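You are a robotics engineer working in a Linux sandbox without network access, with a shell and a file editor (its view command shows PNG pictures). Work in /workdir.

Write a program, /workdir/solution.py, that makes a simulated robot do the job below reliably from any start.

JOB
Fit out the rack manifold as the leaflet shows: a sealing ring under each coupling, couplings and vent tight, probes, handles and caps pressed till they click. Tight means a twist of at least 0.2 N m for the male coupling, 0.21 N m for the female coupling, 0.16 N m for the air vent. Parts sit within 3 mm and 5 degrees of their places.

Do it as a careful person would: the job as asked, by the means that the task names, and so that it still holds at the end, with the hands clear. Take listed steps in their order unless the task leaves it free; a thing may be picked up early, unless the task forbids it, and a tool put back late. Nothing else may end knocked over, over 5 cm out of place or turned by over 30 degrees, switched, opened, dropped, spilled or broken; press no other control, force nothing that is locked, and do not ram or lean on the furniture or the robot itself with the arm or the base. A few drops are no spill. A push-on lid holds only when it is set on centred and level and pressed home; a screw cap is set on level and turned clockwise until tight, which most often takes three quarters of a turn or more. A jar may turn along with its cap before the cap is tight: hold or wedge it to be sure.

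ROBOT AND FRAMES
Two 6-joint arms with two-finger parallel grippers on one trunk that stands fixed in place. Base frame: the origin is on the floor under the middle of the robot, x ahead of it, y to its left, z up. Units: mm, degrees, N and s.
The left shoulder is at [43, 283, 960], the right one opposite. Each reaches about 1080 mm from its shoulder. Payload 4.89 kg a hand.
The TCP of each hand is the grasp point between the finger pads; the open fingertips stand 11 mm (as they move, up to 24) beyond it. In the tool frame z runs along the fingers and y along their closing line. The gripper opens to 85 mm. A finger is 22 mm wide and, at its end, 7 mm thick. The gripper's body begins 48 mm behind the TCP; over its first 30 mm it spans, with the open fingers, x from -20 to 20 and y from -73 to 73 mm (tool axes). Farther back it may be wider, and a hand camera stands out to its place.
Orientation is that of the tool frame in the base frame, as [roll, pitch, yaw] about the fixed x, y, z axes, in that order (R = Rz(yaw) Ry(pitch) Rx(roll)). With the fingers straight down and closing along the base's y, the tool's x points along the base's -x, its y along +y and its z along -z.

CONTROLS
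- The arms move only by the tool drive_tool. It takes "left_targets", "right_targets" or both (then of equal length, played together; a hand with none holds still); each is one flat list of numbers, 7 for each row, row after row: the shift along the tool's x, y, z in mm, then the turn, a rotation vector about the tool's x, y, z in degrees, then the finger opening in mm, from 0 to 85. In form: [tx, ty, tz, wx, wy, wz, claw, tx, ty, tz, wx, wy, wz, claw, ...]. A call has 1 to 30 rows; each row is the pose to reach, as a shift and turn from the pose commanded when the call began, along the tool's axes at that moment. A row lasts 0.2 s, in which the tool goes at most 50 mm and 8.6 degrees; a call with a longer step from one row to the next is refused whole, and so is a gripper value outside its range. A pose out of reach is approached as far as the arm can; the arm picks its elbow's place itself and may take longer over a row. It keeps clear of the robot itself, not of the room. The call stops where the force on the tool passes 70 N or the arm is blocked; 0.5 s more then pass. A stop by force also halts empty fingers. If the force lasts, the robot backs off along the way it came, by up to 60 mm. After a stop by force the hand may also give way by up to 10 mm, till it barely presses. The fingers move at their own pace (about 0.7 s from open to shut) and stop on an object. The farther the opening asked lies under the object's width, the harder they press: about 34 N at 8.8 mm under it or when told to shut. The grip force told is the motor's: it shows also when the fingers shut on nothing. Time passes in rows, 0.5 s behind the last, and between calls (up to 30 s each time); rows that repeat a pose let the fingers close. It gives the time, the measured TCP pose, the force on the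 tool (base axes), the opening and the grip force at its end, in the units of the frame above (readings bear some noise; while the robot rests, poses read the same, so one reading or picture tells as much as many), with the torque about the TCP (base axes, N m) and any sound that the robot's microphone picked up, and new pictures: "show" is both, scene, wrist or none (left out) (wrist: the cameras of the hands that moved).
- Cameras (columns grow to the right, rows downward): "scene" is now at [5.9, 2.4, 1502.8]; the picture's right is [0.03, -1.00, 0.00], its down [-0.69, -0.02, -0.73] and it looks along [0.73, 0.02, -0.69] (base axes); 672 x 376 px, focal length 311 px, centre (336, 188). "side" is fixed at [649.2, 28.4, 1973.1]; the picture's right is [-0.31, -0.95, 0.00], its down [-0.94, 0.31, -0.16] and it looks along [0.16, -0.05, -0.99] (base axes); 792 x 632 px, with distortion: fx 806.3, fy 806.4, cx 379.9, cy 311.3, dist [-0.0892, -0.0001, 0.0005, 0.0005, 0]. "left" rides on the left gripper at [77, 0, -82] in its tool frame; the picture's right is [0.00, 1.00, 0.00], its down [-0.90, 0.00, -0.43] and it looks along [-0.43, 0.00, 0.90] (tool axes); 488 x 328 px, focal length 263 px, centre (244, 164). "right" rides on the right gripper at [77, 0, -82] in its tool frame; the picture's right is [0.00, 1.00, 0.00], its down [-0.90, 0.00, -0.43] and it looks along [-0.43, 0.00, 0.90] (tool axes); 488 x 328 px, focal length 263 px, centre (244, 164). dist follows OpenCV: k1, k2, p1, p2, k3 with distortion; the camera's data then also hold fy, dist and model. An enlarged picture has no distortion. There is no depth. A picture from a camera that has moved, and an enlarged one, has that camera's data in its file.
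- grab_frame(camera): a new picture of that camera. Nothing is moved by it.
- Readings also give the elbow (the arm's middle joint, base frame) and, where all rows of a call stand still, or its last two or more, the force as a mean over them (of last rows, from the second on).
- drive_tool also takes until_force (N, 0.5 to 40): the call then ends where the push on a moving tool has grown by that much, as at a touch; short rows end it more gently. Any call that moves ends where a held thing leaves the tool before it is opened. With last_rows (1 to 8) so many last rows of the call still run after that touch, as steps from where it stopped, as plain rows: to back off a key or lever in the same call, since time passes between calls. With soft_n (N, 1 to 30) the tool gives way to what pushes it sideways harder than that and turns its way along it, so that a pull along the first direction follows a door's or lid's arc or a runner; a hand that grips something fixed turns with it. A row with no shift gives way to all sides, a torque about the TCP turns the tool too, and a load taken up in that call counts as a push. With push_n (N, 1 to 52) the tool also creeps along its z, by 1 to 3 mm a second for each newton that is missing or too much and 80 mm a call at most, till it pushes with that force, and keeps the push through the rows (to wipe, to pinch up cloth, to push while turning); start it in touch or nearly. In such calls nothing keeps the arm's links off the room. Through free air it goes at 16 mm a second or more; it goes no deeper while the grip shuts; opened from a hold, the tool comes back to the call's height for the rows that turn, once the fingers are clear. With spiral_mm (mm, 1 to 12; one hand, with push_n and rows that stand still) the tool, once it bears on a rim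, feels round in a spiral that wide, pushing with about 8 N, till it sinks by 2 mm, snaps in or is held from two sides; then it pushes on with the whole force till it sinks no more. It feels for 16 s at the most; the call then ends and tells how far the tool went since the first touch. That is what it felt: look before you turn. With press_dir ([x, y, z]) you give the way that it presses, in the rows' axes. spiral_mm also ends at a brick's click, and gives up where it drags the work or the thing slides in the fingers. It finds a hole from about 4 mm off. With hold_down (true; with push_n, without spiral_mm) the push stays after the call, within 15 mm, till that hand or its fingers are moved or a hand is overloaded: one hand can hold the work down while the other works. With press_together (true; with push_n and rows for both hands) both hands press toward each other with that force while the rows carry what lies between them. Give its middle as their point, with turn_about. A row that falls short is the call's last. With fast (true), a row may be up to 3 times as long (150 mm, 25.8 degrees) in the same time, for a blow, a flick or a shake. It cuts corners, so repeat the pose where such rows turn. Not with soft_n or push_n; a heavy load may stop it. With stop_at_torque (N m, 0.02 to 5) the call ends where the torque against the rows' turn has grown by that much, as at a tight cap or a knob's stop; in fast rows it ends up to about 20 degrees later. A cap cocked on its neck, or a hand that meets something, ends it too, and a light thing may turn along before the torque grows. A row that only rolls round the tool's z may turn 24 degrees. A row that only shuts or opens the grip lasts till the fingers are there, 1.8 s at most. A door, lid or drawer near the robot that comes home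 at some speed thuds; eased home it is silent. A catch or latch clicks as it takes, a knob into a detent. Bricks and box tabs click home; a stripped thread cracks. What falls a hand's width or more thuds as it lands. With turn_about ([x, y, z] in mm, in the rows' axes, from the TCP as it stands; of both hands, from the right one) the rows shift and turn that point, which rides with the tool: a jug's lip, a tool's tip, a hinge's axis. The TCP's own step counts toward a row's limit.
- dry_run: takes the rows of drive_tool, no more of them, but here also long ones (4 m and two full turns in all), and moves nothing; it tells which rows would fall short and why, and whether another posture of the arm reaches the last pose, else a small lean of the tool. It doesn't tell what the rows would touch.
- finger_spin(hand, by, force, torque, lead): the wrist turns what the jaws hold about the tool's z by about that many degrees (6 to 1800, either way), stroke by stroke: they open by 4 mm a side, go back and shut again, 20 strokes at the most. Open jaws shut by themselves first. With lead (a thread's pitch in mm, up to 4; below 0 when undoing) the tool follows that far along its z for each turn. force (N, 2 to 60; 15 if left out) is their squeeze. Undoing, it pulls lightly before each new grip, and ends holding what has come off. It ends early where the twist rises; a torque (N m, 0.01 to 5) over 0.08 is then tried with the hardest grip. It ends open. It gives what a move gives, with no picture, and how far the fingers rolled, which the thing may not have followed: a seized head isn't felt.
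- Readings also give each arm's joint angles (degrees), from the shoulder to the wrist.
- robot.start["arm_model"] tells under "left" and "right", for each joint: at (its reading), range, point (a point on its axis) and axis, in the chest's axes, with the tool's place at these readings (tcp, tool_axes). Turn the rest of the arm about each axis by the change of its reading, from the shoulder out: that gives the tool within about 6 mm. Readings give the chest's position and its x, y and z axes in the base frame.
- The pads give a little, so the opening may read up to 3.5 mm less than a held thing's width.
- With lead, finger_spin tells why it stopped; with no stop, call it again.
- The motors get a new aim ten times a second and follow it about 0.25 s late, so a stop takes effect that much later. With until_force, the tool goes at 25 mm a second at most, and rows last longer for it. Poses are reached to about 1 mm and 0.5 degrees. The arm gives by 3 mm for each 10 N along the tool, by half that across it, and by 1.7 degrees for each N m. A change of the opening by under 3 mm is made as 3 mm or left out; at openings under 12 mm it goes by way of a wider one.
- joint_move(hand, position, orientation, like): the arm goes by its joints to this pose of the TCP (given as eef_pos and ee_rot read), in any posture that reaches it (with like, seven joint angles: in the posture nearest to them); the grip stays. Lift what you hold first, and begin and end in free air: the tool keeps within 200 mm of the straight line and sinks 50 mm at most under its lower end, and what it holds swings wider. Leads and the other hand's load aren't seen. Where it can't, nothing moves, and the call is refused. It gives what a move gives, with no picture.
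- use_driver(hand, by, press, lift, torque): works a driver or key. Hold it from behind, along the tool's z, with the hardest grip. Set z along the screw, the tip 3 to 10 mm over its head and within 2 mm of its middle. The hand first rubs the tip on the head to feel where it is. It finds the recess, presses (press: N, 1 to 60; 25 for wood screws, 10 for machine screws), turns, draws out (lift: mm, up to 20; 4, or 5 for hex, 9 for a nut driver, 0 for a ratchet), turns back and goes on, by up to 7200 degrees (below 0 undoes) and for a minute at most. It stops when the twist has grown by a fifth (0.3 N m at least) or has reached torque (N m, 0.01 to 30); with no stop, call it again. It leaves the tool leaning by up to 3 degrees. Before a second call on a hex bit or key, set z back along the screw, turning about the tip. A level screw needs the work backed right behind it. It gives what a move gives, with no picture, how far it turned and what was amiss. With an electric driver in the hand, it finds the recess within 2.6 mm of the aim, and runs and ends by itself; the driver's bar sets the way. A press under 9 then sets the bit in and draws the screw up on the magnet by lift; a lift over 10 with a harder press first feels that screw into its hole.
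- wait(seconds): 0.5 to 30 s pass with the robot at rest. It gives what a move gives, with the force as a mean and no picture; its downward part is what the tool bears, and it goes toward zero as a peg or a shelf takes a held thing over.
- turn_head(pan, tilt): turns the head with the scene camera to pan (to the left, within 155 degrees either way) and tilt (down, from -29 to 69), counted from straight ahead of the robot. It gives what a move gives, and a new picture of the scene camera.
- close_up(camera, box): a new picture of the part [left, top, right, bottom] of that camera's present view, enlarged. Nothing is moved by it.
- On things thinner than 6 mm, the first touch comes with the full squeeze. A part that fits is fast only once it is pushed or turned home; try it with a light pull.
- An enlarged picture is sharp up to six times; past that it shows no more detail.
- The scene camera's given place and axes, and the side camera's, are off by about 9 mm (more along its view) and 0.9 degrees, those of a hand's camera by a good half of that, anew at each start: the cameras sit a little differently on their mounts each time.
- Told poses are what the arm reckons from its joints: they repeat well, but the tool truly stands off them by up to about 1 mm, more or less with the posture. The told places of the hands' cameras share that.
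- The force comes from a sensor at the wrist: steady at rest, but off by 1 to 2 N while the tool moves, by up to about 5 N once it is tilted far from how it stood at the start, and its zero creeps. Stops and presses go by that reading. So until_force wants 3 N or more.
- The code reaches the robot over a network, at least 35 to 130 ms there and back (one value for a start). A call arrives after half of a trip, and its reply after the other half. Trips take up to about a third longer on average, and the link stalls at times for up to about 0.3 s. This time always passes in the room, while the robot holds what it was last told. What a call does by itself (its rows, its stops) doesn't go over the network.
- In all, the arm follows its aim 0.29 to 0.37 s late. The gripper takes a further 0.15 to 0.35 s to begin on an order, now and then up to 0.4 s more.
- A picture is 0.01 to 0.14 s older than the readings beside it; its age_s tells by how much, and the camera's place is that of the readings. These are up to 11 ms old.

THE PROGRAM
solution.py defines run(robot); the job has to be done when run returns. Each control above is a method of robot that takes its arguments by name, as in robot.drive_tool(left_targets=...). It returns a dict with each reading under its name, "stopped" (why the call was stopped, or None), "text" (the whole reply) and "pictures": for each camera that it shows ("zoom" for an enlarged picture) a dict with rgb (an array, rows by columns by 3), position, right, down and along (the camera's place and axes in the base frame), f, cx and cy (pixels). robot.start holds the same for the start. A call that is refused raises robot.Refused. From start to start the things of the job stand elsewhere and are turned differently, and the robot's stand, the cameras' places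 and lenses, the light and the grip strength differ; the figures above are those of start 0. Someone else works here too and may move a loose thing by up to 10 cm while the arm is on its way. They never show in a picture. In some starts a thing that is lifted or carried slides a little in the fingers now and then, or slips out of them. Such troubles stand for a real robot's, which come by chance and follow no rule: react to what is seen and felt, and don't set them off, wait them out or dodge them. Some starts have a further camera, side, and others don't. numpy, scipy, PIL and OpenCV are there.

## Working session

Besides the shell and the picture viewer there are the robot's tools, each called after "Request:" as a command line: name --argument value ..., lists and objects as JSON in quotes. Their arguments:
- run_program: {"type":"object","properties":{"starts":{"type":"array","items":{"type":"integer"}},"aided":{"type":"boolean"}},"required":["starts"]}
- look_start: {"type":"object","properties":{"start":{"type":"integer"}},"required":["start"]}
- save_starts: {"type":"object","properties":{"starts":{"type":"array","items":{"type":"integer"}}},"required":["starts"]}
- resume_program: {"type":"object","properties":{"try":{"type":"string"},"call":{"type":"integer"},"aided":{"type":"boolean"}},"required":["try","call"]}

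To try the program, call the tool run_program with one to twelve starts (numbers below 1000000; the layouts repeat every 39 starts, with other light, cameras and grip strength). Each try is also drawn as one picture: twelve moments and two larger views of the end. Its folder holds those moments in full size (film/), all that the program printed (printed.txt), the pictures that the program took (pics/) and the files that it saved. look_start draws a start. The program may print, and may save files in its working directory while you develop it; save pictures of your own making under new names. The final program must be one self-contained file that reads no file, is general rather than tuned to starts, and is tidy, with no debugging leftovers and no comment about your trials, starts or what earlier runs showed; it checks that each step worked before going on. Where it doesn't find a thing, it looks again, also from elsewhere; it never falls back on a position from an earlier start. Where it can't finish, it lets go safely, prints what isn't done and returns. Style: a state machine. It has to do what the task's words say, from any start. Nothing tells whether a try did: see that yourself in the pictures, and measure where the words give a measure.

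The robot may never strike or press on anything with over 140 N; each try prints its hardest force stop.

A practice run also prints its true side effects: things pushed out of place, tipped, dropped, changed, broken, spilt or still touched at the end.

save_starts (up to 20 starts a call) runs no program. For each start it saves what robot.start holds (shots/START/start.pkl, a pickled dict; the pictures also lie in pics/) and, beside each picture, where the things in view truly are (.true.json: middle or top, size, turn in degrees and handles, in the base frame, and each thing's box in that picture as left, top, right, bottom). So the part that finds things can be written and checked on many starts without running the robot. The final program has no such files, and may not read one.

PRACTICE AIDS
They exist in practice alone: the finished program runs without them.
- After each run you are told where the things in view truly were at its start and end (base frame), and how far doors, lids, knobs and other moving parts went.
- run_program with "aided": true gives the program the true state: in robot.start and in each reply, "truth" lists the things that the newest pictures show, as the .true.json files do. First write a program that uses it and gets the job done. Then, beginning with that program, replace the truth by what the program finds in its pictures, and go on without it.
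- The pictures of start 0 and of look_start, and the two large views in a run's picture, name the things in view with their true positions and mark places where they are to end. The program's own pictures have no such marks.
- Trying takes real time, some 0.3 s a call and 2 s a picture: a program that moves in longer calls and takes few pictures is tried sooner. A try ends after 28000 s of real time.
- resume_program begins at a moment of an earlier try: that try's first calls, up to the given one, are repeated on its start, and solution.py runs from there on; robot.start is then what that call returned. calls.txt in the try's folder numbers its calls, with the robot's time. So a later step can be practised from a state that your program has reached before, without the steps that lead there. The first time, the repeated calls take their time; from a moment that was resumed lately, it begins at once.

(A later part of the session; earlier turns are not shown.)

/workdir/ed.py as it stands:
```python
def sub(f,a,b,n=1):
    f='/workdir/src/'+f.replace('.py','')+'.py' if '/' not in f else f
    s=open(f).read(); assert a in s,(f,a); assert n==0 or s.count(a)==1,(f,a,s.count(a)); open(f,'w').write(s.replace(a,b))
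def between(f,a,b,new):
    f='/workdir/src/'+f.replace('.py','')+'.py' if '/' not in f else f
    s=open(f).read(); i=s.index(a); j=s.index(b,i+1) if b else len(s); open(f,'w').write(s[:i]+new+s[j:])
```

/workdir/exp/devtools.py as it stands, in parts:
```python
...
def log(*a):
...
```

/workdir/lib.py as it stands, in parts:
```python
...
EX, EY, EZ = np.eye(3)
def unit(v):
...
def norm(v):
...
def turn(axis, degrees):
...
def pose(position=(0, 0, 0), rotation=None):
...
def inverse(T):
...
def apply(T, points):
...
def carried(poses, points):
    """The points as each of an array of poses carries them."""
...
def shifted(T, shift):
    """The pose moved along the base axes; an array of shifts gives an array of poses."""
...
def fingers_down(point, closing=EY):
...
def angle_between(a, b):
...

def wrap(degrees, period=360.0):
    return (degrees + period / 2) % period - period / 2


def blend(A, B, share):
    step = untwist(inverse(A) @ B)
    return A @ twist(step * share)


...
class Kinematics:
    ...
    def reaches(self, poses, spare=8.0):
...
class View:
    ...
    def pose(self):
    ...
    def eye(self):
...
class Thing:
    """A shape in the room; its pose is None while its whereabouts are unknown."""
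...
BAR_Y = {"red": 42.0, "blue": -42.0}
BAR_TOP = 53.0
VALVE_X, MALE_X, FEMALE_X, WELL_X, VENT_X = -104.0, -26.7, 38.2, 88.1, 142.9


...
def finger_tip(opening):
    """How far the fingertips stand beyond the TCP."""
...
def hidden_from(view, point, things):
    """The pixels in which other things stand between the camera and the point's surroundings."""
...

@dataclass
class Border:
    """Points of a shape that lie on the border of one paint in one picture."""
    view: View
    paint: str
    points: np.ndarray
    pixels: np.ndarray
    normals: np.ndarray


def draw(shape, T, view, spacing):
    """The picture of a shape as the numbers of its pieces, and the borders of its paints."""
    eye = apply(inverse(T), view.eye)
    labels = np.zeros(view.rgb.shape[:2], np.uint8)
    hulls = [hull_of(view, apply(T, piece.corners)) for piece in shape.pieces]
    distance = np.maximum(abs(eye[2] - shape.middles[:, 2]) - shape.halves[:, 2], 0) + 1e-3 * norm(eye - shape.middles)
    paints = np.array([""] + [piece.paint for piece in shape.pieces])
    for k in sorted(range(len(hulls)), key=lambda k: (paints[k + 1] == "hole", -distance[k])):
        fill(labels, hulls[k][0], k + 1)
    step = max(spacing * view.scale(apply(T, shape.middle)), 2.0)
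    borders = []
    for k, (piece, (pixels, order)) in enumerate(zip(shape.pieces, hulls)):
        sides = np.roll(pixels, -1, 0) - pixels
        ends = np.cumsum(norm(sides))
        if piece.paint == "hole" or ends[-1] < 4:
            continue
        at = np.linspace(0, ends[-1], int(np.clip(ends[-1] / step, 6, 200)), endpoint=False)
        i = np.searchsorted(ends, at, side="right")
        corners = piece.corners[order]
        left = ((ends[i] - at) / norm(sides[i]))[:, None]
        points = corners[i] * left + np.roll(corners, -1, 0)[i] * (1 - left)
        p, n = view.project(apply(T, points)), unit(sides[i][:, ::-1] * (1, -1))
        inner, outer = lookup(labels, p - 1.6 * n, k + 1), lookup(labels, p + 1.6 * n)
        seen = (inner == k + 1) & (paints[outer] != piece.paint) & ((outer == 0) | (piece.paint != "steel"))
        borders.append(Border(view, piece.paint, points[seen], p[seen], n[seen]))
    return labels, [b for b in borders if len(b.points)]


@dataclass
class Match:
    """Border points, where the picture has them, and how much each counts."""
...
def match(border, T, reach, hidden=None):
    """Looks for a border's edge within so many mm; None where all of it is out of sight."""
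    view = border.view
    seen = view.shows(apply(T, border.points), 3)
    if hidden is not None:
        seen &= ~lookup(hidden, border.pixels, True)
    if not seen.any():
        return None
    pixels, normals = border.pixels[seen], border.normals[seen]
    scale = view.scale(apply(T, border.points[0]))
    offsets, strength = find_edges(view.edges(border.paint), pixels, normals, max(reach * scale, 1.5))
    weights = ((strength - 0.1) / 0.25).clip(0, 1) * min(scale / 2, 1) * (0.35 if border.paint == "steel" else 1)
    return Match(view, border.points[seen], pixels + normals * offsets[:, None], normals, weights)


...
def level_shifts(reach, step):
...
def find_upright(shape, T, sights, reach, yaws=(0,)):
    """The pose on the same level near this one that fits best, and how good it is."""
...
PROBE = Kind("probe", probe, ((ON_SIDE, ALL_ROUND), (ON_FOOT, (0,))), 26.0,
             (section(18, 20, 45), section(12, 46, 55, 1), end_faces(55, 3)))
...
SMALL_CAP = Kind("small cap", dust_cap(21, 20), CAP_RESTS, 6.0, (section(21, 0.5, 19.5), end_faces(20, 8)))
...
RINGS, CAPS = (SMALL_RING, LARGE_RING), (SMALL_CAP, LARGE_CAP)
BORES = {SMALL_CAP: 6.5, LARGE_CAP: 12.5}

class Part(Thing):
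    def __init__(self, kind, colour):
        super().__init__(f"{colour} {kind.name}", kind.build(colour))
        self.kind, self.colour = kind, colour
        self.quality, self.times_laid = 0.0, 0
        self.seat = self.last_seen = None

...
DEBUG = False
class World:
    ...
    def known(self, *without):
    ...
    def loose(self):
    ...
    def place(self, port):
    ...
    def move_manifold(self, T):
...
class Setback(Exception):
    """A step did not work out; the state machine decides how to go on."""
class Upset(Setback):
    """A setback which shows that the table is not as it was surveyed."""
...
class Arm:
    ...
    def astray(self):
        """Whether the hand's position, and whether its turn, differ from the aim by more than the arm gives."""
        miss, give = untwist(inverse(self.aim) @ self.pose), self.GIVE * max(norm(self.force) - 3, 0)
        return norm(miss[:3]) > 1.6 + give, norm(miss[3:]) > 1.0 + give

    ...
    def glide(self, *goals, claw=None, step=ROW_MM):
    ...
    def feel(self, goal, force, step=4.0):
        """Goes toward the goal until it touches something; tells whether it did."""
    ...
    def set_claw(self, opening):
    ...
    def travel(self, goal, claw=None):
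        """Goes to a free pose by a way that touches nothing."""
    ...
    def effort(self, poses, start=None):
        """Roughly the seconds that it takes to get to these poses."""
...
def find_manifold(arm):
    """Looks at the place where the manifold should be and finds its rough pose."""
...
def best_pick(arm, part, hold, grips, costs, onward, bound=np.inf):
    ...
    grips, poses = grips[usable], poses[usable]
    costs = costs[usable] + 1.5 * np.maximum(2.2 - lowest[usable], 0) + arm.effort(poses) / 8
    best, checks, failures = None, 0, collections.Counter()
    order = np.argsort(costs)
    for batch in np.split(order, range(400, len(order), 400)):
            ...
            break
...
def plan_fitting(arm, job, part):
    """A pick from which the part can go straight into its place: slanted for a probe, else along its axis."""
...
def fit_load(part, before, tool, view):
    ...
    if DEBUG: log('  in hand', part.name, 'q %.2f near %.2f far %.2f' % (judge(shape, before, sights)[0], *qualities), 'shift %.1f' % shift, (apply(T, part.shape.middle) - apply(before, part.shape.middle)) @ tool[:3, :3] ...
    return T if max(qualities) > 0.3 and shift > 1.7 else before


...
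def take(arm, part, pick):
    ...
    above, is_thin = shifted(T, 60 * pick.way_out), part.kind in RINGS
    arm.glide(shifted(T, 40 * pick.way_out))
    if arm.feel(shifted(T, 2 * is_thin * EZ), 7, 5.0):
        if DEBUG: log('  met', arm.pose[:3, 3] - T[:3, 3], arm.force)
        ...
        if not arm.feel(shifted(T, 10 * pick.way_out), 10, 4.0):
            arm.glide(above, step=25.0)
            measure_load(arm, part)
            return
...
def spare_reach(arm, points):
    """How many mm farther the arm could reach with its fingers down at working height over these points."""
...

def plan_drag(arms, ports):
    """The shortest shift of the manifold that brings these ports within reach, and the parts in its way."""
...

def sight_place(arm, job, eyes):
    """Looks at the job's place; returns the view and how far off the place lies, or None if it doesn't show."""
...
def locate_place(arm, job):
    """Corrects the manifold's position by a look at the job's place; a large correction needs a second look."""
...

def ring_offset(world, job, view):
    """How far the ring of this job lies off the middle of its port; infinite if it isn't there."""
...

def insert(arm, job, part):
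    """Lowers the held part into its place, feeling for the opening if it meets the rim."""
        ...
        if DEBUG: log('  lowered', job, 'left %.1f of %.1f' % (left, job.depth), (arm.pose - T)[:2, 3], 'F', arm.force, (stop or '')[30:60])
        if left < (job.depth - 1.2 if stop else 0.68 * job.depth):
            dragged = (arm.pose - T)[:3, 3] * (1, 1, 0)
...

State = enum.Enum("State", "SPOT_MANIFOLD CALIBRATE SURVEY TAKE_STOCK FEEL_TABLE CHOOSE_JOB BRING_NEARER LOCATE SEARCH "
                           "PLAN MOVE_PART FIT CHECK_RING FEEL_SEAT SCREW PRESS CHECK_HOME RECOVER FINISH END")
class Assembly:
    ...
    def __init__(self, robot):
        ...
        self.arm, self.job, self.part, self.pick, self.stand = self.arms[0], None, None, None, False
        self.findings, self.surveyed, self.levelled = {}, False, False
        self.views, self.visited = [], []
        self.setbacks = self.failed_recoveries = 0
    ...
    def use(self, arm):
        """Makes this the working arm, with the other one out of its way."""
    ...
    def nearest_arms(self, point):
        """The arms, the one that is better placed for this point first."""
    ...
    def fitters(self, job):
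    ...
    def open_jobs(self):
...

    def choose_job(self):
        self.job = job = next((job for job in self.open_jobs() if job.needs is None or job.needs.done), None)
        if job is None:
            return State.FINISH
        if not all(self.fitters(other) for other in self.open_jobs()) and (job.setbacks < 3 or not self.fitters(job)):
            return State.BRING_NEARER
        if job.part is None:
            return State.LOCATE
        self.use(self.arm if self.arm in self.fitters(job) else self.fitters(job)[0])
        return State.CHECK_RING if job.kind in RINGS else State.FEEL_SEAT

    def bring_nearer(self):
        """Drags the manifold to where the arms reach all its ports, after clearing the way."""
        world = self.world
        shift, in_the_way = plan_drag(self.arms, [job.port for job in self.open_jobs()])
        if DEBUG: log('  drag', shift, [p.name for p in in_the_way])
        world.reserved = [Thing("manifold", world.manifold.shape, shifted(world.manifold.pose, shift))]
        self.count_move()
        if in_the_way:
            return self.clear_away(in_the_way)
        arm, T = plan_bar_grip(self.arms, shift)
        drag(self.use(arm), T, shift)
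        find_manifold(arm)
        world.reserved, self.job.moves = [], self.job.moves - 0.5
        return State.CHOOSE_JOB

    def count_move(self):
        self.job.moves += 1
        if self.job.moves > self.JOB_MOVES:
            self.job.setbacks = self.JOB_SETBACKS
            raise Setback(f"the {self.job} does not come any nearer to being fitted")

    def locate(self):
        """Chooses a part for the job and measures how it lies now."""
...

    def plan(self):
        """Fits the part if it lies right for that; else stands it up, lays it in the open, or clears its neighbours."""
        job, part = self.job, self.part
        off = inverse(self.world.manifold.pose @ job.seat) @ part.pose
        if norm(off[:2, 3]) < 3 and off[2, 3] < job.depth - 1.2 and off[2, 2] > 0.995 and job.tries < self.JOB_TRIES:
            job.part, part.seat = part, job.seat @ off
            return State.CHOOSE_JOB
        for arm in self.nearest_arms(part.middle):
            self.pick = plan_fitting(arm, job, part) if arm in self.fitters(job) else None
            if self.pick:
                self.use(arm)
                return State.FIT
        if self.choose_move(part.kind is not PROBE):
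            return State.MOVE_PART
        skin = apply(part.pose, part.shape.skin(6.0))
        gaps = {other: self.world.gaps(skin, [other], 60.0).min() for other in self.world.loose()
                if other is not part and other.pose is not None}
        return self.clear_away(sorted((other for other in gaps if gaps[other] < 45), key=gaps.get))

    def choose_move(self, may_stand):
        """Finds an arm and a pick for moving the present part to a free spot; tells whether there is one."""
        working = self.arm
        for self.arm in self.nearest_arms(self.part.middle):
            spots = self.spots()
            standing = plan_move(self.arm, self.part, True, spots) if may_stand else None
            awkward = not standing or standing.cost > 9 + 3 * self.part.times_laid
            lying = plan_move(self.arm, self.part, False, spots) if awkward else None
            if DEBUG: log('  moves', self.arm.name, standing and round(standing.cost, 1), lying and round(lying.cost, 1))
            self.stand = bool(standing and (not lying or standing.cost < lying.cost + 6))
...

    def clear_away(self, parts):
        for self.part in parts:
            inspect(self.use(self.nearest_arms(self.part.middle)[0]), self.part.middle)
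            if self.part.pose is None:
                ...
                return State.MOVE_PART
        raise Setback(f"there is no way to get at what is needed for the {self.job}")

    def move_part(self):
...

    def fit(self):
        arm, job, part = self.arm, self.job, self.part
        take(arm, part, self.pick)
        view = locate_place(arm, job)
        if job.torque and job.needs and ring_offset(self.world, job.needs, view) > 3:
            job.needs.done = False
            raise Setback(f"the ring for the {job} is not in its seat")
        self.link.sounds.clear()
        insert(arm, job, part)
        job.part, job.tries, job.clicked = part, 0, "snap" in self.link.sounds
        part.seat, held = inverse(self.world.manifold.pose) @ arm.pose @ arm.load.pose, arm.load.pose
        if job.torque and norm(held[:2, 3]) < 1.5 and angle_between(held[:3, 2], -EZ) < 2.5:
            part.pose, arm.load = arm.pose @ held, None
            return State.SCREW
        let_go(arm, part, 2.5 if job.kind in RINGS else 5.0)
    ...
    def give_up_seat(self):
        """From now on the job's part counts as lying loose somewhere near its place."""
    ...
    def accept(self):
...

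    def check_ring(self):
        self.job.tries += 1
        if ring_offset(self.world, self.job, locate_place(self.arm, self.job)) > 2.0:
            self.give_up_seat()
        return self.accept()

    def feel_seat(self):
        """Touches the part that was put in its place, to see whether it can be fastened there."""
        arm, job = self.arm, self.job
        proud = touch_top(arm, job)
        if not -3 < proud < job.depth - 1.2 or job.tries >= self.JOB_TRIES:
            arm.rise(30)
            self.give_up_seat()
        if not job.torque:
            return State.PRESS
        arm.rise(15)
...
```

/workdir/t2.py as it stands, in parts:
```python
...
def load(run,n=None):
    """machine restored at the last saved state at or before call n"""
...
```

```bash
cd /workdir && cat > e_tmp.py <<'EOF'
from ed import *
sub('h_arm','return norm(miss[:3]) > 1.6 + give,','return norm(miss[:3]) > 2.6 + give,')
sub('f_parts','self.quality, self.times_laid = 0.0, 0\n','self.quality, self.times_laid, self.failed_closings = 0.0, 0, []\n')
sub('k_grips','''+ arm.effort(poses) / 8
''','''+ arm.effort(poses) / 8
    costs += sum(4 * (poses[:, :3, 1] @ closing) ** 4 for closing in part.failed_closings)
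''')
sub('l_handling','''    arm.glide(shifted(T, 40 * pick.way_out))
''','''    part.failed_closings.append(T[:3, 1])
    arm.glide(shifted(T, 40 * pick.way_out))
''')
sub('l_handling','''            arm.glide(above, step=25.0)
''','''            part.failed_closings.clear()
            arm.glide(above, step=25.0)
''')
sub('l_handling','return T if max(qualities) > 0.3 and shift > 1.7 else before','return T if max(qualities) > 0.3 and shift > (2.6 if part.kind in RINGS else 1.7) else before')
sub('d_shapes','BAR_TOP = 53.0\n','BAR_TOP = 53.0\nFOOTPRINT = np.array([(-104.0, -82, 0), (143, -82, 0), (143, 82, 0), (-104, 82, 0)])\n')
between('m_mounting','def plan_drag(','def sight_place(','''@dataclass
class Drag:
    """The hand takes a bar at the grip, tips the manifold by the tilt, a motion in the base frame, and shifts it."""
    arm: Arm
    grip: np.ndarray
    tilt: np.ndarray
    shift: np.ndarray
    in_the_way: list


def bar_grips(arms):
    """The arms and poses in which one of the bars can be taken."""
    world = arms[0].world
    M = world.manifold.pose
    poses = [fingers_down(apply(M, (x, y, 24 + finger_tip(36))), side * M[:3, 1])
             for x in (-148, -66, 6, 63, 113) for y in BAR_Y.values() for side in (1, -1)]
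    ways = [(arm, shifted(T, np.outer((0, 60), EZ))) for arm in arms for T in poses]
    return [(arm, way[0]) for arm, way in ways
            if arm.model.reaches(way, 10).all() and arm.room(way, 54, world.known(), spacing=6.0).min() > 3]


def tilts(manifold, grips):
    """The ways to tip the manifold over an edge of its footprint, as (rise of the other edge, motion, grips that bear it)."""
    corners, middle = apply(manifold.pose, FOOTPRINT), manifold.pose[:3, 3]
    for first, second, third, _ in (np.roll(corners, k, 0) for k in range(4)):
        edge, inward = second - first, third - second
        bearing_grips = []
        for arm, T in grips:
            lever, weight_lever = (T[:3, 3] - first) @ unit(inward), (middle - first) @ unit(inward)
            if lever > weight_lever + 30:
                foot = middle + (middle - T[:3, 3]) * weight_lever / (lever - weight_lever)
                bearing_grips += [(arm, T)] * bool(-0.15 < (foot - first) @ edge / (edge @ edge) < 1.15)
        for rise in (30, 55, 75) if bearing_grips else ():
            R = turn(edge, math.degrees(math.asin(rise / norm(inward))))
            tilt = pose(first - R @ first, R)
            if apply(tilt @ manifold.pose, manifold.shape.corners)[:, 2].min() > first[2] - 0.5:
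                yield rise, tilt, bearing_grips


def stages(T, tilt, shift):
    """The poses that this one passes while the manifold is tipped, shifted and let down."""
    tipping = np.array([blend(T, tilt @ T, share) for share in (0, 0.3, 0.6)])
    return np.concatenate([tipping, shifted(tilt @ T, np.outer(np.linspace(0, 1, 12), shift)), shifted(tipping, shift)])


def drag_grip(grips, tilt, shift):
    """The arm and grip, out of these, that suit this motion of the manifold best, or None."""
    def strain(grip):
        arm, T = grip
        return abs(np.cross(T[:3, 3] - arm.world.manifold.pose[:3, 3], unit(shift))[2]) + 3 * arm.effort(T)

    for arm, T in sorted(grips, key=strain):
        way = np.concatenate([stages(T, tilt, shift)[[3, 9, 14, 15]], [shifted(T, shift + 60 * EZ)]])
        if arm.model.reaches(way, 10).all() and arm.room(way, 54, arm.world.fixtures).min() > 3:
            return arm, T
    return None


def plan_drag(arms, ports, trapped=None):
    """The easiest drag that leaves these ports within reach and a part that is trapped by the manifold in the open."""
    world = arms[0].world
    manifold, shifts, grips = world.manifold, level_shifts(180, 10.0), bar_grips(arms)
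    places = np.array([world.place(port) for port in ports]) + shifts[:, None]
    spare = np.max([spare_reach(arm, places) for arm in arms], 0).min(1)
    costs = norm(shifts) + 8 * np.clip(28 - spare, 0, 40)
    skins = {thing: apply(thing.pose, thing.shape.skin(6.0 if isinstance(thing, Part) else 15.0))
             for thing in world.fixtures + world.loose() if thing.pose is not None}
    ways = [(0, np.eye(4), grips)]
    if trapped:
        room = world.gaps(skins[trapped] - shifts[:, None], [manifold], 60.0).min(1)
        costs += np.where(room > 30, 3 * (60 - room), np.inf)
        ways += tilts(manifold, grips)
    else:
        costs[spare < 12] = np.inf
    tolls = {thing: 300 if thing is trapped else 60 if isinstance(thing, Part) else 1000 for thing in skins}
    needed = {thing: min(world.gaps(skin, [manifold]).min() - 0.5, 4.0) for thing, skin in skins.items()}
    options = [(costs[k] + 1.5 * rise, shifts[k], *way) for k in np.argsort(costs)[:250] for rise, *way in ways]
    best, bound = None, math.inf
    for cost, shift, tilt, usable in sorted(options, key=lambda option: option[0]):
        if cost >= bound:
            break
        relative, met = manifold.pose @ np.linalg.inv(stages(manifold.pose, tilt, shift)), []
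        for thing in sorted(skins, key=tolls.get, reverse=True):
            if cost < bound and world.gaps(carried(relative, skins[thing]), [manifold], 5.0).min() < needed[thing]:
                cost, met = cost + tolls[thing], met + [thing]
        grip = drag_grip(usable, tilt, shift) if cost < bound else None
        if grip:
            best, bound = Drag(*grip, tilt, shift, [part for part in met if part in world.parts and part is not trapped]), cost
    if best is None:
        raise Setback("there is no way to shift the manifold")
    return best


def drag_manifold(drag):
    arm, T, is_tipped = drag.arm, drag.grip, not np.allclose(drag.tilt, np.eye(4))
    arm.travel(shifted(T, 60 * EZ), 54)
    if arm.feel(T, 7, 5.0):
        raise Upset("the fingers met something on their way to the bar")
    arm.set_claw(26)
    if is_tipped:
        arm.feel(shifted(drag.tilt @ T, 4 * EZ), 35, 4.0)
    start = arm.pose[:3, 3]
    arm.feel(shifted(arm.aim, drag.shift), 35, 4.0)
    moved = (arm.pose[:3, 3] - start) * (1, 1, 0)
    if is_tipped:
        arm.feel(shifted(T, moved), 35, 3.0)
    arm.world.move_manifold(shifted(arm.world.manifold.pose, moved))
    arm.set_claw(54)
    arm.rise(65)


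''')
between('m_mounting','def ring_offset(','def insert(','''def find_ring(world, job, view):
    """The pose of a ring that lies in or on this job's port, and how far off its middle; None and infinity without one."""
    seat, rings = world.manifold.pose @ job.seat, [part for part in world.parts if part.kind is job.kind]
    sights = [(view, hidden_from(view, seat[:3, 3], world.known(world.manifold, *rings)))]
    T, quality = find_upright(rings[0].shape, seat, sights, 14)
    offset = norm((T - seat)[:2, 3])
    if DEBUG: log('  ring', (T - seat)[:3, 3], 'q %.2f' % quality)
    return (T, offset) if quality > (0.15 if offset < RING_PLAY else 0.3) else (None, math.inf)


''')
sub('f_parts','BORES = {SMALL_CAP','RING_PLAY = 2.0\nBORES = {SMALL_CAP')
sub('m_mounting','''        if left < (job.depth - 1.2 if stop''','''        if left < (2.5 if job.kind is PROBE and "snap" not in arm.link.sounds else -4.0):
            break
        if left < (job.depth - 1.2 if stop''')
sub('n_machine','CHOOSE_JOB BRING_NEARER LOCATE SEARCH "','CHOOSE_JOB SHIFT_MANIFOLD LOCATE SEARCH "')
sub('n_machine','''        self.findings, self.surveyed, self.levelled = {}, False, False
''','''        self.findings, self.surveyed, self.levelled, self.trapped = {}, False, False, None
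''')
between('n_machine','    def choose_job(self):','    def count_move(self):','''    def choose_job(self):
        self.job = job = next((job for job in self.open_jobs() if job.needs is None or job.needs.done), None)
        if job is None:
            return State.FINISH
        for self.part in self.world.loose():
            if self.part.pose is None and self.part.last_seen is not None:
                return State.SEARCH
        if not all(self.fitters(other) for other in self.open_jobs()) and (job.setbacks < 3 or not self.fitters(job)):
            self.trapped = None
            return State.SHIFT_MANIFOLD
        if job.part is None:
            return State.LOCATE
        self.use(self.arm if self.arm in self.fitters(job) else self.fitters(job)[0])
        return State.CHECK_RING if job.kind in RINGS else State.FEEL_SEAT

    def shift_manifold(self):
        """Drags the manifold within the arms' reach and off a trapped part, after clearing the way."""
        world = self.world
        self.count_move()
        drag = plan_drag(self.arms, [job.port for job in self.open_jobs()], self.trapped)
        if DEBUG: log('  drag', drag.shift, 'tilt %.0f' % angle_between(drag.tilt[:3, 2], EZ), drag.arm.name, apply(inverse(world.manifold.pose), drag.grip[:3, 3]), [p.name for p in drag.in_the_way])
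        world.reserved = [Thing("manifold", world.manifold.shape, shifted(world.manifold.pose, drag.shift))]
        if state := self.clear_away(drag.in_the_way):
            return state
        self.use(drag.arm)
        drag_manifold(drag)
        world.reserved, self.job.moves = [], self.job.moves - 0.5
        find_manifold(drag.arm)
        if self.trapped:
            self.trapped.failed_closings.clear()
        return State.CHOOSE_JOB

''')
between('n_machine','    def plan(self):','    def choose_move(','''    def plan(self):
        """Fits the part if it lies right for that; else stands it up, lays it in the open, or makes room round it."""
        world, job, part = self.world, self.job, self.part
        off = inverse(world.manifold.pose @ job.seat) @ part.pose
        aside, height = (RING_PLAY, 4.0) if job.kind in RINGS else (3.0, job.depth - 1.2)
        if norm(off[:2, 3]) < aside and abs(off[2, 3]) < height and off[2, 2] > 0.995 and job.tries < self.JOB_TRIES:
            job.part, part.seat = part, job.seat @ off
            return State.CHOOSE_JOB
        skin = apply(part.pose, part.shape.skin(6.0))
        is_hemmed_in = world.gaps(skin, [world.manifold], 40.0).min() < 30 and skin[:, 2].min() < world.level + 25
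        if not is_hemmed_in or len(part.failed_closings) < 2:
            for arm in self.nearest_arms(part.middle):
                self.pick = plan_fitting(arm, job, part) if arm in self.fitters(job) else None
                if self.pick:
                    self.use(arm)
                    return State.FIT
            if self.choose_move(part.kind is not PROBE):
                return State.MOVE_PART
        gaps = {other: world.gaps(skin, [other], 60.0).min() for other in world.loose()
                if other is not part and other.pose is not None}
        if state := self.clear_away(sorted((other for other in gaps if gaps[other] < 45), key=gaps.get)):
            return state
        if not is_hemmed_in or part.pose is None:
            raise Setback(f"there is no way to get at the {part.name}")
        self.trapped = part
        return State.SHIFT_MANIFOLD

''')
sub('n_machine','''    def clear_away(self, parts):
''','''    def clear_away(self, parts):
        """The state that takes the first movable one of these parts to a free spot, or None."""
''')
sub('n_machine','''        raise Setback(f"there is no way to get at what is needed for the {self.job}")
''','''        return None
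''')
sub('n_machine','''        for self.part in parts:
            inspect''','''        for self.part in (part for part in parts if part.pose is not None):
            inspect''')
between('n_machine','    def fit(self):','        self.link.sounds.clear()','''    def fit(self):
        """Checks the place and what lies in it, then takes the part there."""
        world, arm, job, part = self.world, self.arm, self.job, self.part
        view = locate_place(arm, job)
        if job.torque and job.needs and find_ring(world, job.needs, view)[1] > RING_PLAY + 1:
            job.needs.done = False
            raise Setback(f"the ring for the {job} is not in its seat")
        lost = [other for other in world.loose() if other.kind is job.kind and other.pose is None]
        if job.kind in RINGS and lost and norm(part.middle - world.place(job.port)) > 20:
            if find_ring(world, job, view)[0] is not None:
                job.part = lost[0]
                return State.CHECK_RING
        take(arm, part, self.pick)
''')
between('n_machine','    def check_ring(self):','    def feel_seat(self):','''    def check_ring(self):
        """A ring that lies on the lip of its port is taken again."""
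        job = self.job
        job.tries += 1
        T, offset = find_ring(self.world, job, locate_place(self.arm, job))
        if T is None:
            self.give_up_seat()
        if offset < RING_PLAY:
            return self.accept()
        self.count_move()
        self.part, job.part = job.part, None
        self.part.pose, self.part.seat, self.part.quality = shifted(T, job.depth * EZ), None, 0.5
        return State.PLAN

''')
EOF
python3 e_tmp.py && grep -n "BRING_NEARER\|ring_offset\|plan_bar_grip" src/*.py exp/full.py exp/devtools.py; sed -n '/^def restore/,/^$/p' exp/devtools.py | cut -c1-220; cat lib.py | head; sed -n '/^class Shape/,/^def block/p' src/d_shapes.py | grep -n "skin" -A12 | head -30
```

```text
def restore(d,W,arms=()):
    W.level,W.table=d['level'],d['table']; W.manifold.pose=d['manifold']
    shapes={'ring':RING_TRAY,'socket':SOCKET_TRAY,'carton':CARTON,'leaflet':LEAFLET}
    W.fixtures=[Thing(n,shapes[s],T) for n,s,T in d['fixtures']]
    for p,v in zip(W.parts,d['parts']): p.__dict__.update(v)
    for a in arms:
        a.camera.mount,a.camera.balance,load,a.aim,a.claw=d[a.name][:5]; a.offset,a.heights=d[a.name][5] if len(d[a.name])>5 else (a.offset,{})
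        if load is not None: a.load=Thing(W.parts[load[0]].name,W.parts[load[0]].shape,load[1])
def snapshot(W,arms,n=0):
    names={id(RING_TRAY):'ring',id(SOCKET_TRAY):'socket',id(CARTON):'carton',id(LEAFLET):'leaflet'}
    d=dict(n=n,level=W.level,table=W.table,manifold=W.manifold.pose,fixtures=[(f.name,names[id(f.shape)],f.pose) for f in W.fixtures],
           parts=[{k:v for k,v in p.__dict__.items() if k not in('kind','shape')} for p in W.parts])
    for a in arms: d[a.name]=(a.camera.mount,a.camera.balance,a.load and ([p.shape for p in W.parts].index(a.load.shape),a.load.pose),a.aim,a.claw,(a.offset,a.heights))
    return d
def checkpoint(robot,W,arms,tag=''):
    _pickle.dump(snapshot(W,arms,robot._n),open(f'state{robot._n}.pkl','wb')); print('CHECKPOINT',robot._n,tag,'t',arms[0].link.readings['clock'],'real',round(_time.time()-robot._t))
def say(tag,r,arm):
    print(tag,'| n',arm.link.robot._n,'t',r.get('clock'),'stop',r.get('stopped'),'pos',arm.pose[:3,3],'F',arm.force,'tq',arm.reading('wrist_torque'),'open',arm.opening,'grip',arm.reading('finger_force'),
          {k:v for k,v in r.items() if not k.startswith(('left','right','chest','head','clock','stopped','text','pictures','truth'))})
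def truth(r,name): return [(t['name'],t['centre'],t['yaw'],t['tilt']) for t in r.get('truth',[]) if name in t['name']]
def pack(v): return dict(rgb=v.rgb,told=v.told,mount=v.mount,f=v.f,centre=v.centre,size=v.size,balance=v.balance,gripper=[(t.name,t.pose,[(p.paint,p.corners,p.is_round) for p in t.shape.pieces]) for t in v.gripper])
import collections
import copy
import enum
import functools
import itertools
import math
from dataclasses import dataclass, field

import cv2
import numpy as np
11:        self.skins = {}
12-
13-    def gaps(self, points):
14-        """The signed distance of each point from each piece."""
15-        q = np.abs(np.asarray(points, np.float32)[..., None, :] - self.middles)
16-        x = np.where(self.rounds, np.hypot(q[..., 0], q[..., 1]), q[..., 0]) - self.halves[:, 0]
17-        y = np.where(self.rounds, np.float32(-1e3), q[..., 1] - self.halves[:, 1])
18-        z = q[..., 2] - self.halves[:, 2]
19-        deepest = np.maximum(np.maximum(x, y), z)
20-        return np.where(deepest < 0, deepest, np.sqrt(x.clip(0) ** 2 + y.clip(0) ** 2 + z.clip(0) ** 2))
21-
22:    def skin(self, spacing):
23-        """Points all over the surface, about this far apart."""
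24:        if spacing not in self.skins:
25-            found = []
26-            for piece in self.pieces:
27-                for a, b, c in piece.corners[ConvexHull(piece.corners).simplices]:
28-                    n = math.ceil(2 * max(norm(b - a), norm(c - a), norm(c - b)) / spacing)
29-                    i, j = np.nonzero(np.add.outer(np.arange(n + 1), np.arange(n + 1)) <= n)
30-                    found.append(a + np.outer(i / n, b - a) + np.outer(j / n, c - a))
31-            points = np.vstack(found)
32-            points = points[np.argsort(-norm(points - self.middle))]
33-            points = points[np.unique(np.floor(points / spacing), axis=0, return_index=True)[1]]
34:            self.skins[spacing] = np.vstack([points] + [p.corners for p in self.pieces if len(p.corners) < 30])
35:        return self.skins[spacing]
36-
37-
38-class Thing:
39-    """A shape in the room; its pose is None while its whereabouts are unknown."""
40-
```

```bash
cd /workdir && cat > e_tmp.py <<'EOF'
from ed import *
sub('n_machine','''        for self.part in self.world.loose():
            if self.part.pose is None and self.part.last_seen is not None:
                return State.SEARCH
''','''        lost = [part for part in self.world.loose() if part.pose is None and part.last_seen is not None]
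        if lost and job.moves < self.JOB_MOVES / 2:
            self.part, job.moves = lost[0], job.moves + 0.5
            return State.SEARCH
''')
sub('a_geometry','from dataclasses import dataclass, field','from dataclasses import dataclass')
EOF
python3 e_tmp.py && grep -n "wrap(" src/*.py | wc -l; python3 build.py dev && cat > t22.py <<'EOF'
from t2 import *
for run,n,name in (('021_start37',620,'ring'),('021_start3',1300,'probe'),('021_start16',1400,'female'),('021_start16',2000,'probe'),('021_start2',260,None),('021_start13',260,None),('021_start30',260,None)):
    m=load(run,n); W=m.world
    for a in m.arms: a.aim=fingers_down((520,300*a.sign,1040))
    tr=None
    if name:
        c=[p for p in W.loose() if name in p.name and p.pose is not None]
        tr=min(c,key=lambda p:W.gaps(p.middle,[W.manifold],200.)); print(run,tr.name,apply(inverse(W.manifold.pose),tr.middle).round(),(tr.pose[:3,2]@W.manifold.pose[:3,:3]).round(1))
    t=time.time()
    try:
        d=plan_drag(m.arms,[j.port for j in m.open_jobs()],tr)
        print('  ',run,d.shift,'tilt %.0f'%angle_between(d.tilt[:3,2],EZ),d.arm.name,apply(inverse(W.manifold.pose),d.grip[:3,3]).round(),[p.name for p in d.in_the_way],'%.1fs'%(time.time()-t),W.manifold.pose[:2,3].round())
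    except Setback as e: print('  ',e,'%.1fs'%(time.time()-t))
EOF
timeout 500 python3 t22.py 2>&1 | tail -20
```

```text
1
021_start37 orange large ring [13.  2.  1.] [0. 0. 1.]
   021_start37 [-160.  -10.    0.] tilt 0 right [  6. -42.  47.] ['red male coupling', 'blue female coupling'] 17.8s [801. -49.]
021_start3 white probe [ 72. -13.   9.] [-1. -0. -0.]
   021_start3 [-120.   20.    0.] tilt 7 left [113. -42.  47.] [] 1.0s [808.  -4.]
021_start16 red female coupling [ 31. 102.  14.] [ 0.9 -0.5  0. ]
   021_start16 [-40. -30.   0.] tilt 0 right [ 63. -42.  47.] [] 0.7s [805. -16.]
021_start16 white probe [82. 12. 28.] [-0.  0. -1.]
   021_start16 [-130.  -10.    0.] tilt 13 right [ 63. -42.  47.] ['blue female coupling'] 16.1s [804. -16.]
   021_start2 [-10.   0.   0.] tilt 0 right [113.  42.  47.] [] 0.4s [751.  19.]
   021_start13 [0. 0. 0.] tilt 0 left [-66. -42.  47.] [] 0.4s [789.  21.]
   021_start30 [0. 0. 0.] tilt 0 left [-148.   42.   47.] [] 0.4s [671.  42.]
```

```bash
cd /workdir && python3 lg.py 021_start3 1200 1320 'SETBACK|located|lowered|CHOOSE' | cut -c1-150; ls runs/021_start3/states | sort -n | awk -F. '$1>1200 && $1<1320' | tr '\n' ' '; cat build.py | head -40
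```

```text
1225 CHOOSE_JOB left t=2146 
1231 located white probe ([813.98, 68.94, 748.86]), [ 0.13, -0.99, 0. ]), 0.58)
1231 SETBACK PLAN white probe s | there is no way to get at what is needed for the white probe s
1231 CHOOSE_JOB left t=2153 
1237 located white probe ([813.98, 69.04, 748.86]), [ 0.13, -0.99, 0. ]), 0.58)
1237 SETBACK PLAN white probe s | there is no way to get at what is needed for the white probe s
1285 CHOOSE_JOB right t=2235 
1294 located white probe ([813.92, 69.09, 748.88]), [ 0.13, -0.99, -0. ]), 0.52)
1294 SETBACK PLAN white probe s | there is no way to get at what is needed for the white probe s
1295 CHOOSE_JOB left t=2258 
1301 located white probe ([813.98, 68.88, 748.84]), [ 0.13, -0.99, -0. ]), 0.5)
1301 SETBACK PLAN white probe s | there is no way to get at what is needed for the white probe s
1302 CHOOSE_JOB left t=2268 
1308 located white probe ([813.87, 69.15, 748.86]), [ 0.14, -0.99, -0. ]), 0.5)
1308 SETBACK PLAN white probe s | there is no way to get at what is needed for the white probe s
1225.pkl 1231.pkl 1237.pkl 1241.pkl 1285.pkl 1294.pkl 1295.pkl 1301.pkl 1302.pkl 1308.pkl 1313.pkl """build.py                -> final solution.py (debug lines stripped)
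   build.py dev [RUN N] [STOP-expr] -> state machine with logging; RUN N resumes from runs/RUN/states/N.pkl
   build.py exp/x.py       -> experiment.   Always writes lib.py (sources) for offline use."""
import glob, sys, re
src=''.join(open(f).read() for f in sorted(glob.glob('/workdir/src/*.py')))
open('/workdir/lib.py','w').write(src)
a=sys.argv[1:]
if not a:
    src=''.join(l for l in src.splitlines(True) if not l.strip().startswith('if DEBUG')).replace('DEBUG = False\n\n\n','')
    assert 'DEBUG' not in src
else:
    src+='\n\n'+open('/workdir/exp/devtools.py').read()+'\n\n'+open('/workdir/exp/full.py').read()
    if a[0]=='dev':
        a=a[1:]
        if len(a)>=2: src+=f"RESUME='/workdir/runs/{a[0]}/states/{a[1]}.pkl'\n"; a=a[2:]
        if a: src+=f"STOP=lambda m,state: {a[0]}\n"
    else: src+='\n\n'+open(a[0]).read()
open('/workdir/solution.py','w').write(src.rstrip()+'\n')
```

```bash
cd /workdir && python3 build.py dev 021_start3 1225 "sum(j.done for j in m.jobs)>=11 or m.setbacks>3"
```

```text
(no output)
```

Request:
resume_program --try "021_start3" --call 1225 --aided true

```text
start 3: the program ran to its end; ended at 2303 s after 91 calls; force stops 0; side effects: none; picture: runs/022_start3/film.png
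truly, at the start (base frame, mm): rack manifold middle [824.0, 10.0, 777.0], turned 95.0 degrees; small sealing ring middle [721.0, 249.0, 761.0], turned -92.0 degrees; large sealing ring middle [723.0, 304.0, 761.0], turned -92.0 degrees; small sealing ring middle [783.0, 247.0, 761.0], turned -92.0 degrees; large sealing ring middle [785.0, 302.0, 761.0], turned -92.0 degrees; male coupling middle [826.0, -296.0, 762.0], turned 43.0 degrees; small dust cap middle [949.0, -76.0, 750.0], turned 174.0 degrees; female coupling middle [736.0, -402.0, 754.0], turned 114.0 degrees; large dust cap middle [593.0, -100.0, 747.0], turned 36.0 degrees; temperature probe middle [663.0, 154.0, 749.0], turned 113.0 degrees; valve handle middle [897.0, 225.0, 749.0], turned -6.0 degrees; male coupling middle [926.0, -191.0, 752.0], turned 100.0 degrees; small dust cap middle [960.0, -338.0, 750.0], turned 105.0 degrees; female coupling middle [697.0, -71.0, 754.0], turned 179.0 degrees; large dust cap middle [969.0, -280.0, 747.0], turned -86.0 degrees; temperature probe middle [644.0, 196.0, 749.0], turned -109.0 degrees
truly, at the end (base frame, mm): rack manifold middle [706.0, 0.0, 777.0], turned 85.0 degrees; small sealing ring middle [746.0, -32.0, 806.0], turned 146.0 degrees; large sealing ring middle [752.0, 33.0, 806.0], turned 140.0 degrees; small sealing ring middle [662.0, -25.0, 806.0], turned -174.0 degrees; large sealing ring middle [668.0, 40.0, 806.0], turned -160.0 degrees; male coupling middle [746.0, -32.0, 825.0], turned -115.0 degrees; small dust cap middle [949.0, -76.0, 750.0], turned 174.0 degrees; female coupling middle [752.0, 33.0, 827.0], turned 60.0 degrees; large dust cap middle [593.0, -100.0, 747.0], turned 36.0 degrees; temperature probe middle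 [756.0, 83.0, 822.0], turned -45.0 degrees; valve handle middle [897.0, 225.0, 749.0], turned -6.0 degrees; male coupling middle [662.0, -25.0, 825.0], turned -43.0 degrees; small dust cap middle [960.0, -338.0, 750.0], turned 105.0 degrees; female coupling middle [668.0, 40.0, 827.0], turned 47.0 degrees; large dust cap middle [969.0, -280.0, 747.0], turned -86.0 degrees; temperature probe middle [672.0, 90.0, 822.0], turned 170.0 degrees
left: ['red handle on the return bar', 'blue handle on the supply bar', 'red small cap on the return bar'] setbacks 0
```

```bash
cd /workdir && python3 lg.py 022_start3 0 99999 'drag|SETBACK|located|lowered|SHIFT|place' | cut -c1-160; python3 cl.py 022_start3 1231 1250 | cut -c1-190
```

```text
1235 located white probe ([814.07, 69.14, 748.86]), [ 0.13, -0.99, 0. ]), 0.58)
1235 SHIFT_MANIFOLD left t=2154 
1235 drag [-120. 10. 0.] tilt 11 left [-66. 42. 46.91] []
1256 located white probe ([814.07, 69.45, 748.85]), [ 0.12, -0.99, -0. ]), 0.6)
1277 located white probe ([500.6 , 44.21, 748.84]), [-0.99, 0.11, -0. ]), 0.55)
1279 place white probe s [ 0.88 -0.83 0. ] q 0.87
1297 lowered white probe s left 18.2 of 19.8 [-0.22 0.11] F [ 1.9 -0.8 2.6]
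1299 lowered white probe s left 14.4 of 19.8 [-0.62 0.61] F [ 2.4 -1.2 1.4]
1300 lowered white probe s left 4.9 of 19.8 [-0.92 1.11] F [ 3.7 -2. 2.3] it sank and bears again, or is
1233 drive l 12 [ 39.9  34.2   0.4  15.5 -18.5  37.3  85. ]  -> [760.3  26.1 888.7] F [1.5 0.2 0. ] w 85.2 0.0  
1236 drive l 18 [  7.5 109.2  13.3  -5.9 -19.4 -95.2  54. ]  -> [772.1 -75.5 847.1] F [ 0.9 -0.5  0.7] w 54.4 0.0  
1237 drive l 12 [ 0.  0. 60.  0.  0.  0. 54.] {'until_force': 7} -> [772.2 -75.6 786.9] F [ 1.5 -0.2  0.6] w 54.4 0.0  
1238 drive l 2 [ 0.  0.  0.  0.  0.  0. 26.]  -> [772.5 -75.5 787. ] F [3.4 0.5 2. ] w 36.0 30.4  
1239 drive l 7 [ -0.   10.7 -25.9  10.5   0.   -0.   26. ] {'until_force': 35} -> [783.5 -74.8 807.4] F [  2.1   0.8 -15.5] w 36.0 30.3  
1240 drive l 30 [  21.8 -112.5   20.9    0.     0.     0.    26. ] {'until_force': 35} -> [668.6 -64.9 808.4] F [  9.2   0.2 -16.1] w 40.0 31.9  
1241 drive l 1 [ 0.7 -3.8  0.7  0.   0.   0.  26. ] {'until_force': 35} -> [665.2 -64.5 808.4] F [  8.4  -0.3 -16. ] w 40.4 32.0  
1242 drive l 10 [  0.1  -4.1  27.1 -10.5  -0.    0.   26. ] {'until_force': 35} -> [658.2 -66.3 791.5] F [12.1  0.8 -0.4] w 40.4 31.7  
1243 wait l 1 [0 0 0 0 0 0 0] {'seconds': 0.5} -> [658.2 -66.3 791.5] F [11.7  0.6 -0.3] w 40.4 31.4  
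1244 drive l 2 [ 0.  0.  0.  0.  0.  0. 54.]  -> [658.2 -66.7 791.7] F [ 1.3 -0.3  0.6] w 54.0 0.0  
1245 wait l 1 [0 0 0 0 0 0 0] {'seconds': 0.5} -> [658.2 -66.7 791.6] F [ 1.2 -0.3  0.6] w 54.0 0.1  
1246 drive l 4 [ -1.4   0.1 -65.    0.    0.    0.   54. ]  -> [653.9 -65.5 852. ] F [ 1.5 -0.2  0.2] w 54.0 0.0  
1247 wait l 1 [0 0 0 0 0 0 0] {'seconds': 0.5} -> [653.9 -65.5 851.8] F [ 1.5 -0.1  0.4] w 54.0 0.0  
1248 drive l 2 [-1.1  4.3 -4.7  0.   0.   0.  54. ]  -> [658.  -66.8 856.3] F [ 1.3 -0.6  0.4] w 54.0 0.0  
1249 drive l 8 [   7.1   16.8 -167.    -6.5   18.    33.1   85. ]  -> [ 674.2  -54.7 1023.5] F [0.9 0.6 0. ] w 85.2 0.1  
```

```bash
cd /workdir && cat > e_tmp.py <<'EOF'
from ed import *
between('m_mounting','def drag_grip(','def plan_drag(','''def drag_grip(grips, tilt, shift):
    """The grip out of these that turns the manifold least in this motion, as (lever, arm, pose), or None."""
    def lever(arm, T):
        return abs(np.cross(T[:3, 3] - arm.world.manifold.pose[:3, 3], unit(shift))[2])

    for arm, T in sorted(grips, key=lambda grip: lever(*grip) + 3 * grip[0].effort(grip[1])):
        way = np.concatenate([stages(T, tilt, shift)[[3, 9, 14, 15]], [shifted(T, shift + 60 * EZ)]])
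        if arm.model.reaches(way, 10).all() and arm.room(way, 54, arm.world.fixtures).min() > 3:
            return lever(arm, T), arm, T
    return None


''')
sub('m_mounting','''        if grip:
            best, bound = Drag(*grip, tilt, shift, [part for part in met if part in world.parts and part is not trapped]), cost
''','''        if grip and cost + grip[0] / 2 < bound:
            in_the_way = [part for part in met if part in world.parts and part is not trapped]
            best, bound = Drag(*grip[1:], tilt, shift, in_the_way), cost + grip[0] / 2
''')
between('a_geometry','def wrap(','def blend(','')
EOF
python3 e_tmp.py && python3 build.py dev && python3 namecheck.py 2>&1 | tail -5; timeout 500 python3 t22.py 2>&1 | tail -11 | cut -c1-130
```

```text
undefined _KEEP in keep
unused globals ['checkpoint', 'say', 'setup', 'truth']
unused methods ['calibrate', 'check_home', 'check_ring', 'choose_job', 'feel_seat', 'feel_table', 'finish', 'fit', 'locate', 'move_part', 'plan', 'press', 'recover', 'screw', 'search', 'shift_manifold', 'survey']
unknown attrs ['ALL_SETBACKS', 'JOB_MOVES', 'JOB_SETBACKS', 'JOB_TRIES', 'ROWS', 'ROW_DEGREES', 'ROW_MM']
unused attrs []
021_start37 orange large ring [13.  2.  1.] [0. 0. 1.]
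   021_start37 [-160.  -10.    0.] tilt 0 right [  6. -42.  47.] ['red male coupling', 'blue female coupling'] 16.9s [801. -49.]
021_start3 white probe [ 72. -13.   9.] [-1. -0. -0.]
   021_start3 [-120.   30.    0.] tilt 11 right [-66. -42.  47.] [] 2.6s [808.  -4.]
021_start16 red female coupling [ 31. 102.  14.] [ 0.9 -0.5  0. ]
   021_start16 [-40. -30.   0.] tilt 0 right [ 63. -42.  47.] [] 1.0s [805. -16.]
021_start16 white probe [82. 12. 28.] [-0.  0. -1.]
   021_start16 [-130.  -10.    0.] tilt 13 right [ 63. -42.  47.] ['blue female coupling'] 18.8s [804. -16.]
   021_start2 [-10.  10.   0.] tilt 0 left [ 63. -42.  47.] [] 0.4s [751.  19.]
   021_start13 [0. 0. 0.] tilt 0 left [-66. -42.  47.] [] 0.4s [789.  21.]
   021_start30 [0. 0. 0.] tilt 0 left [-148.   42.   47.] [] 0.4s [671.  42.]
```

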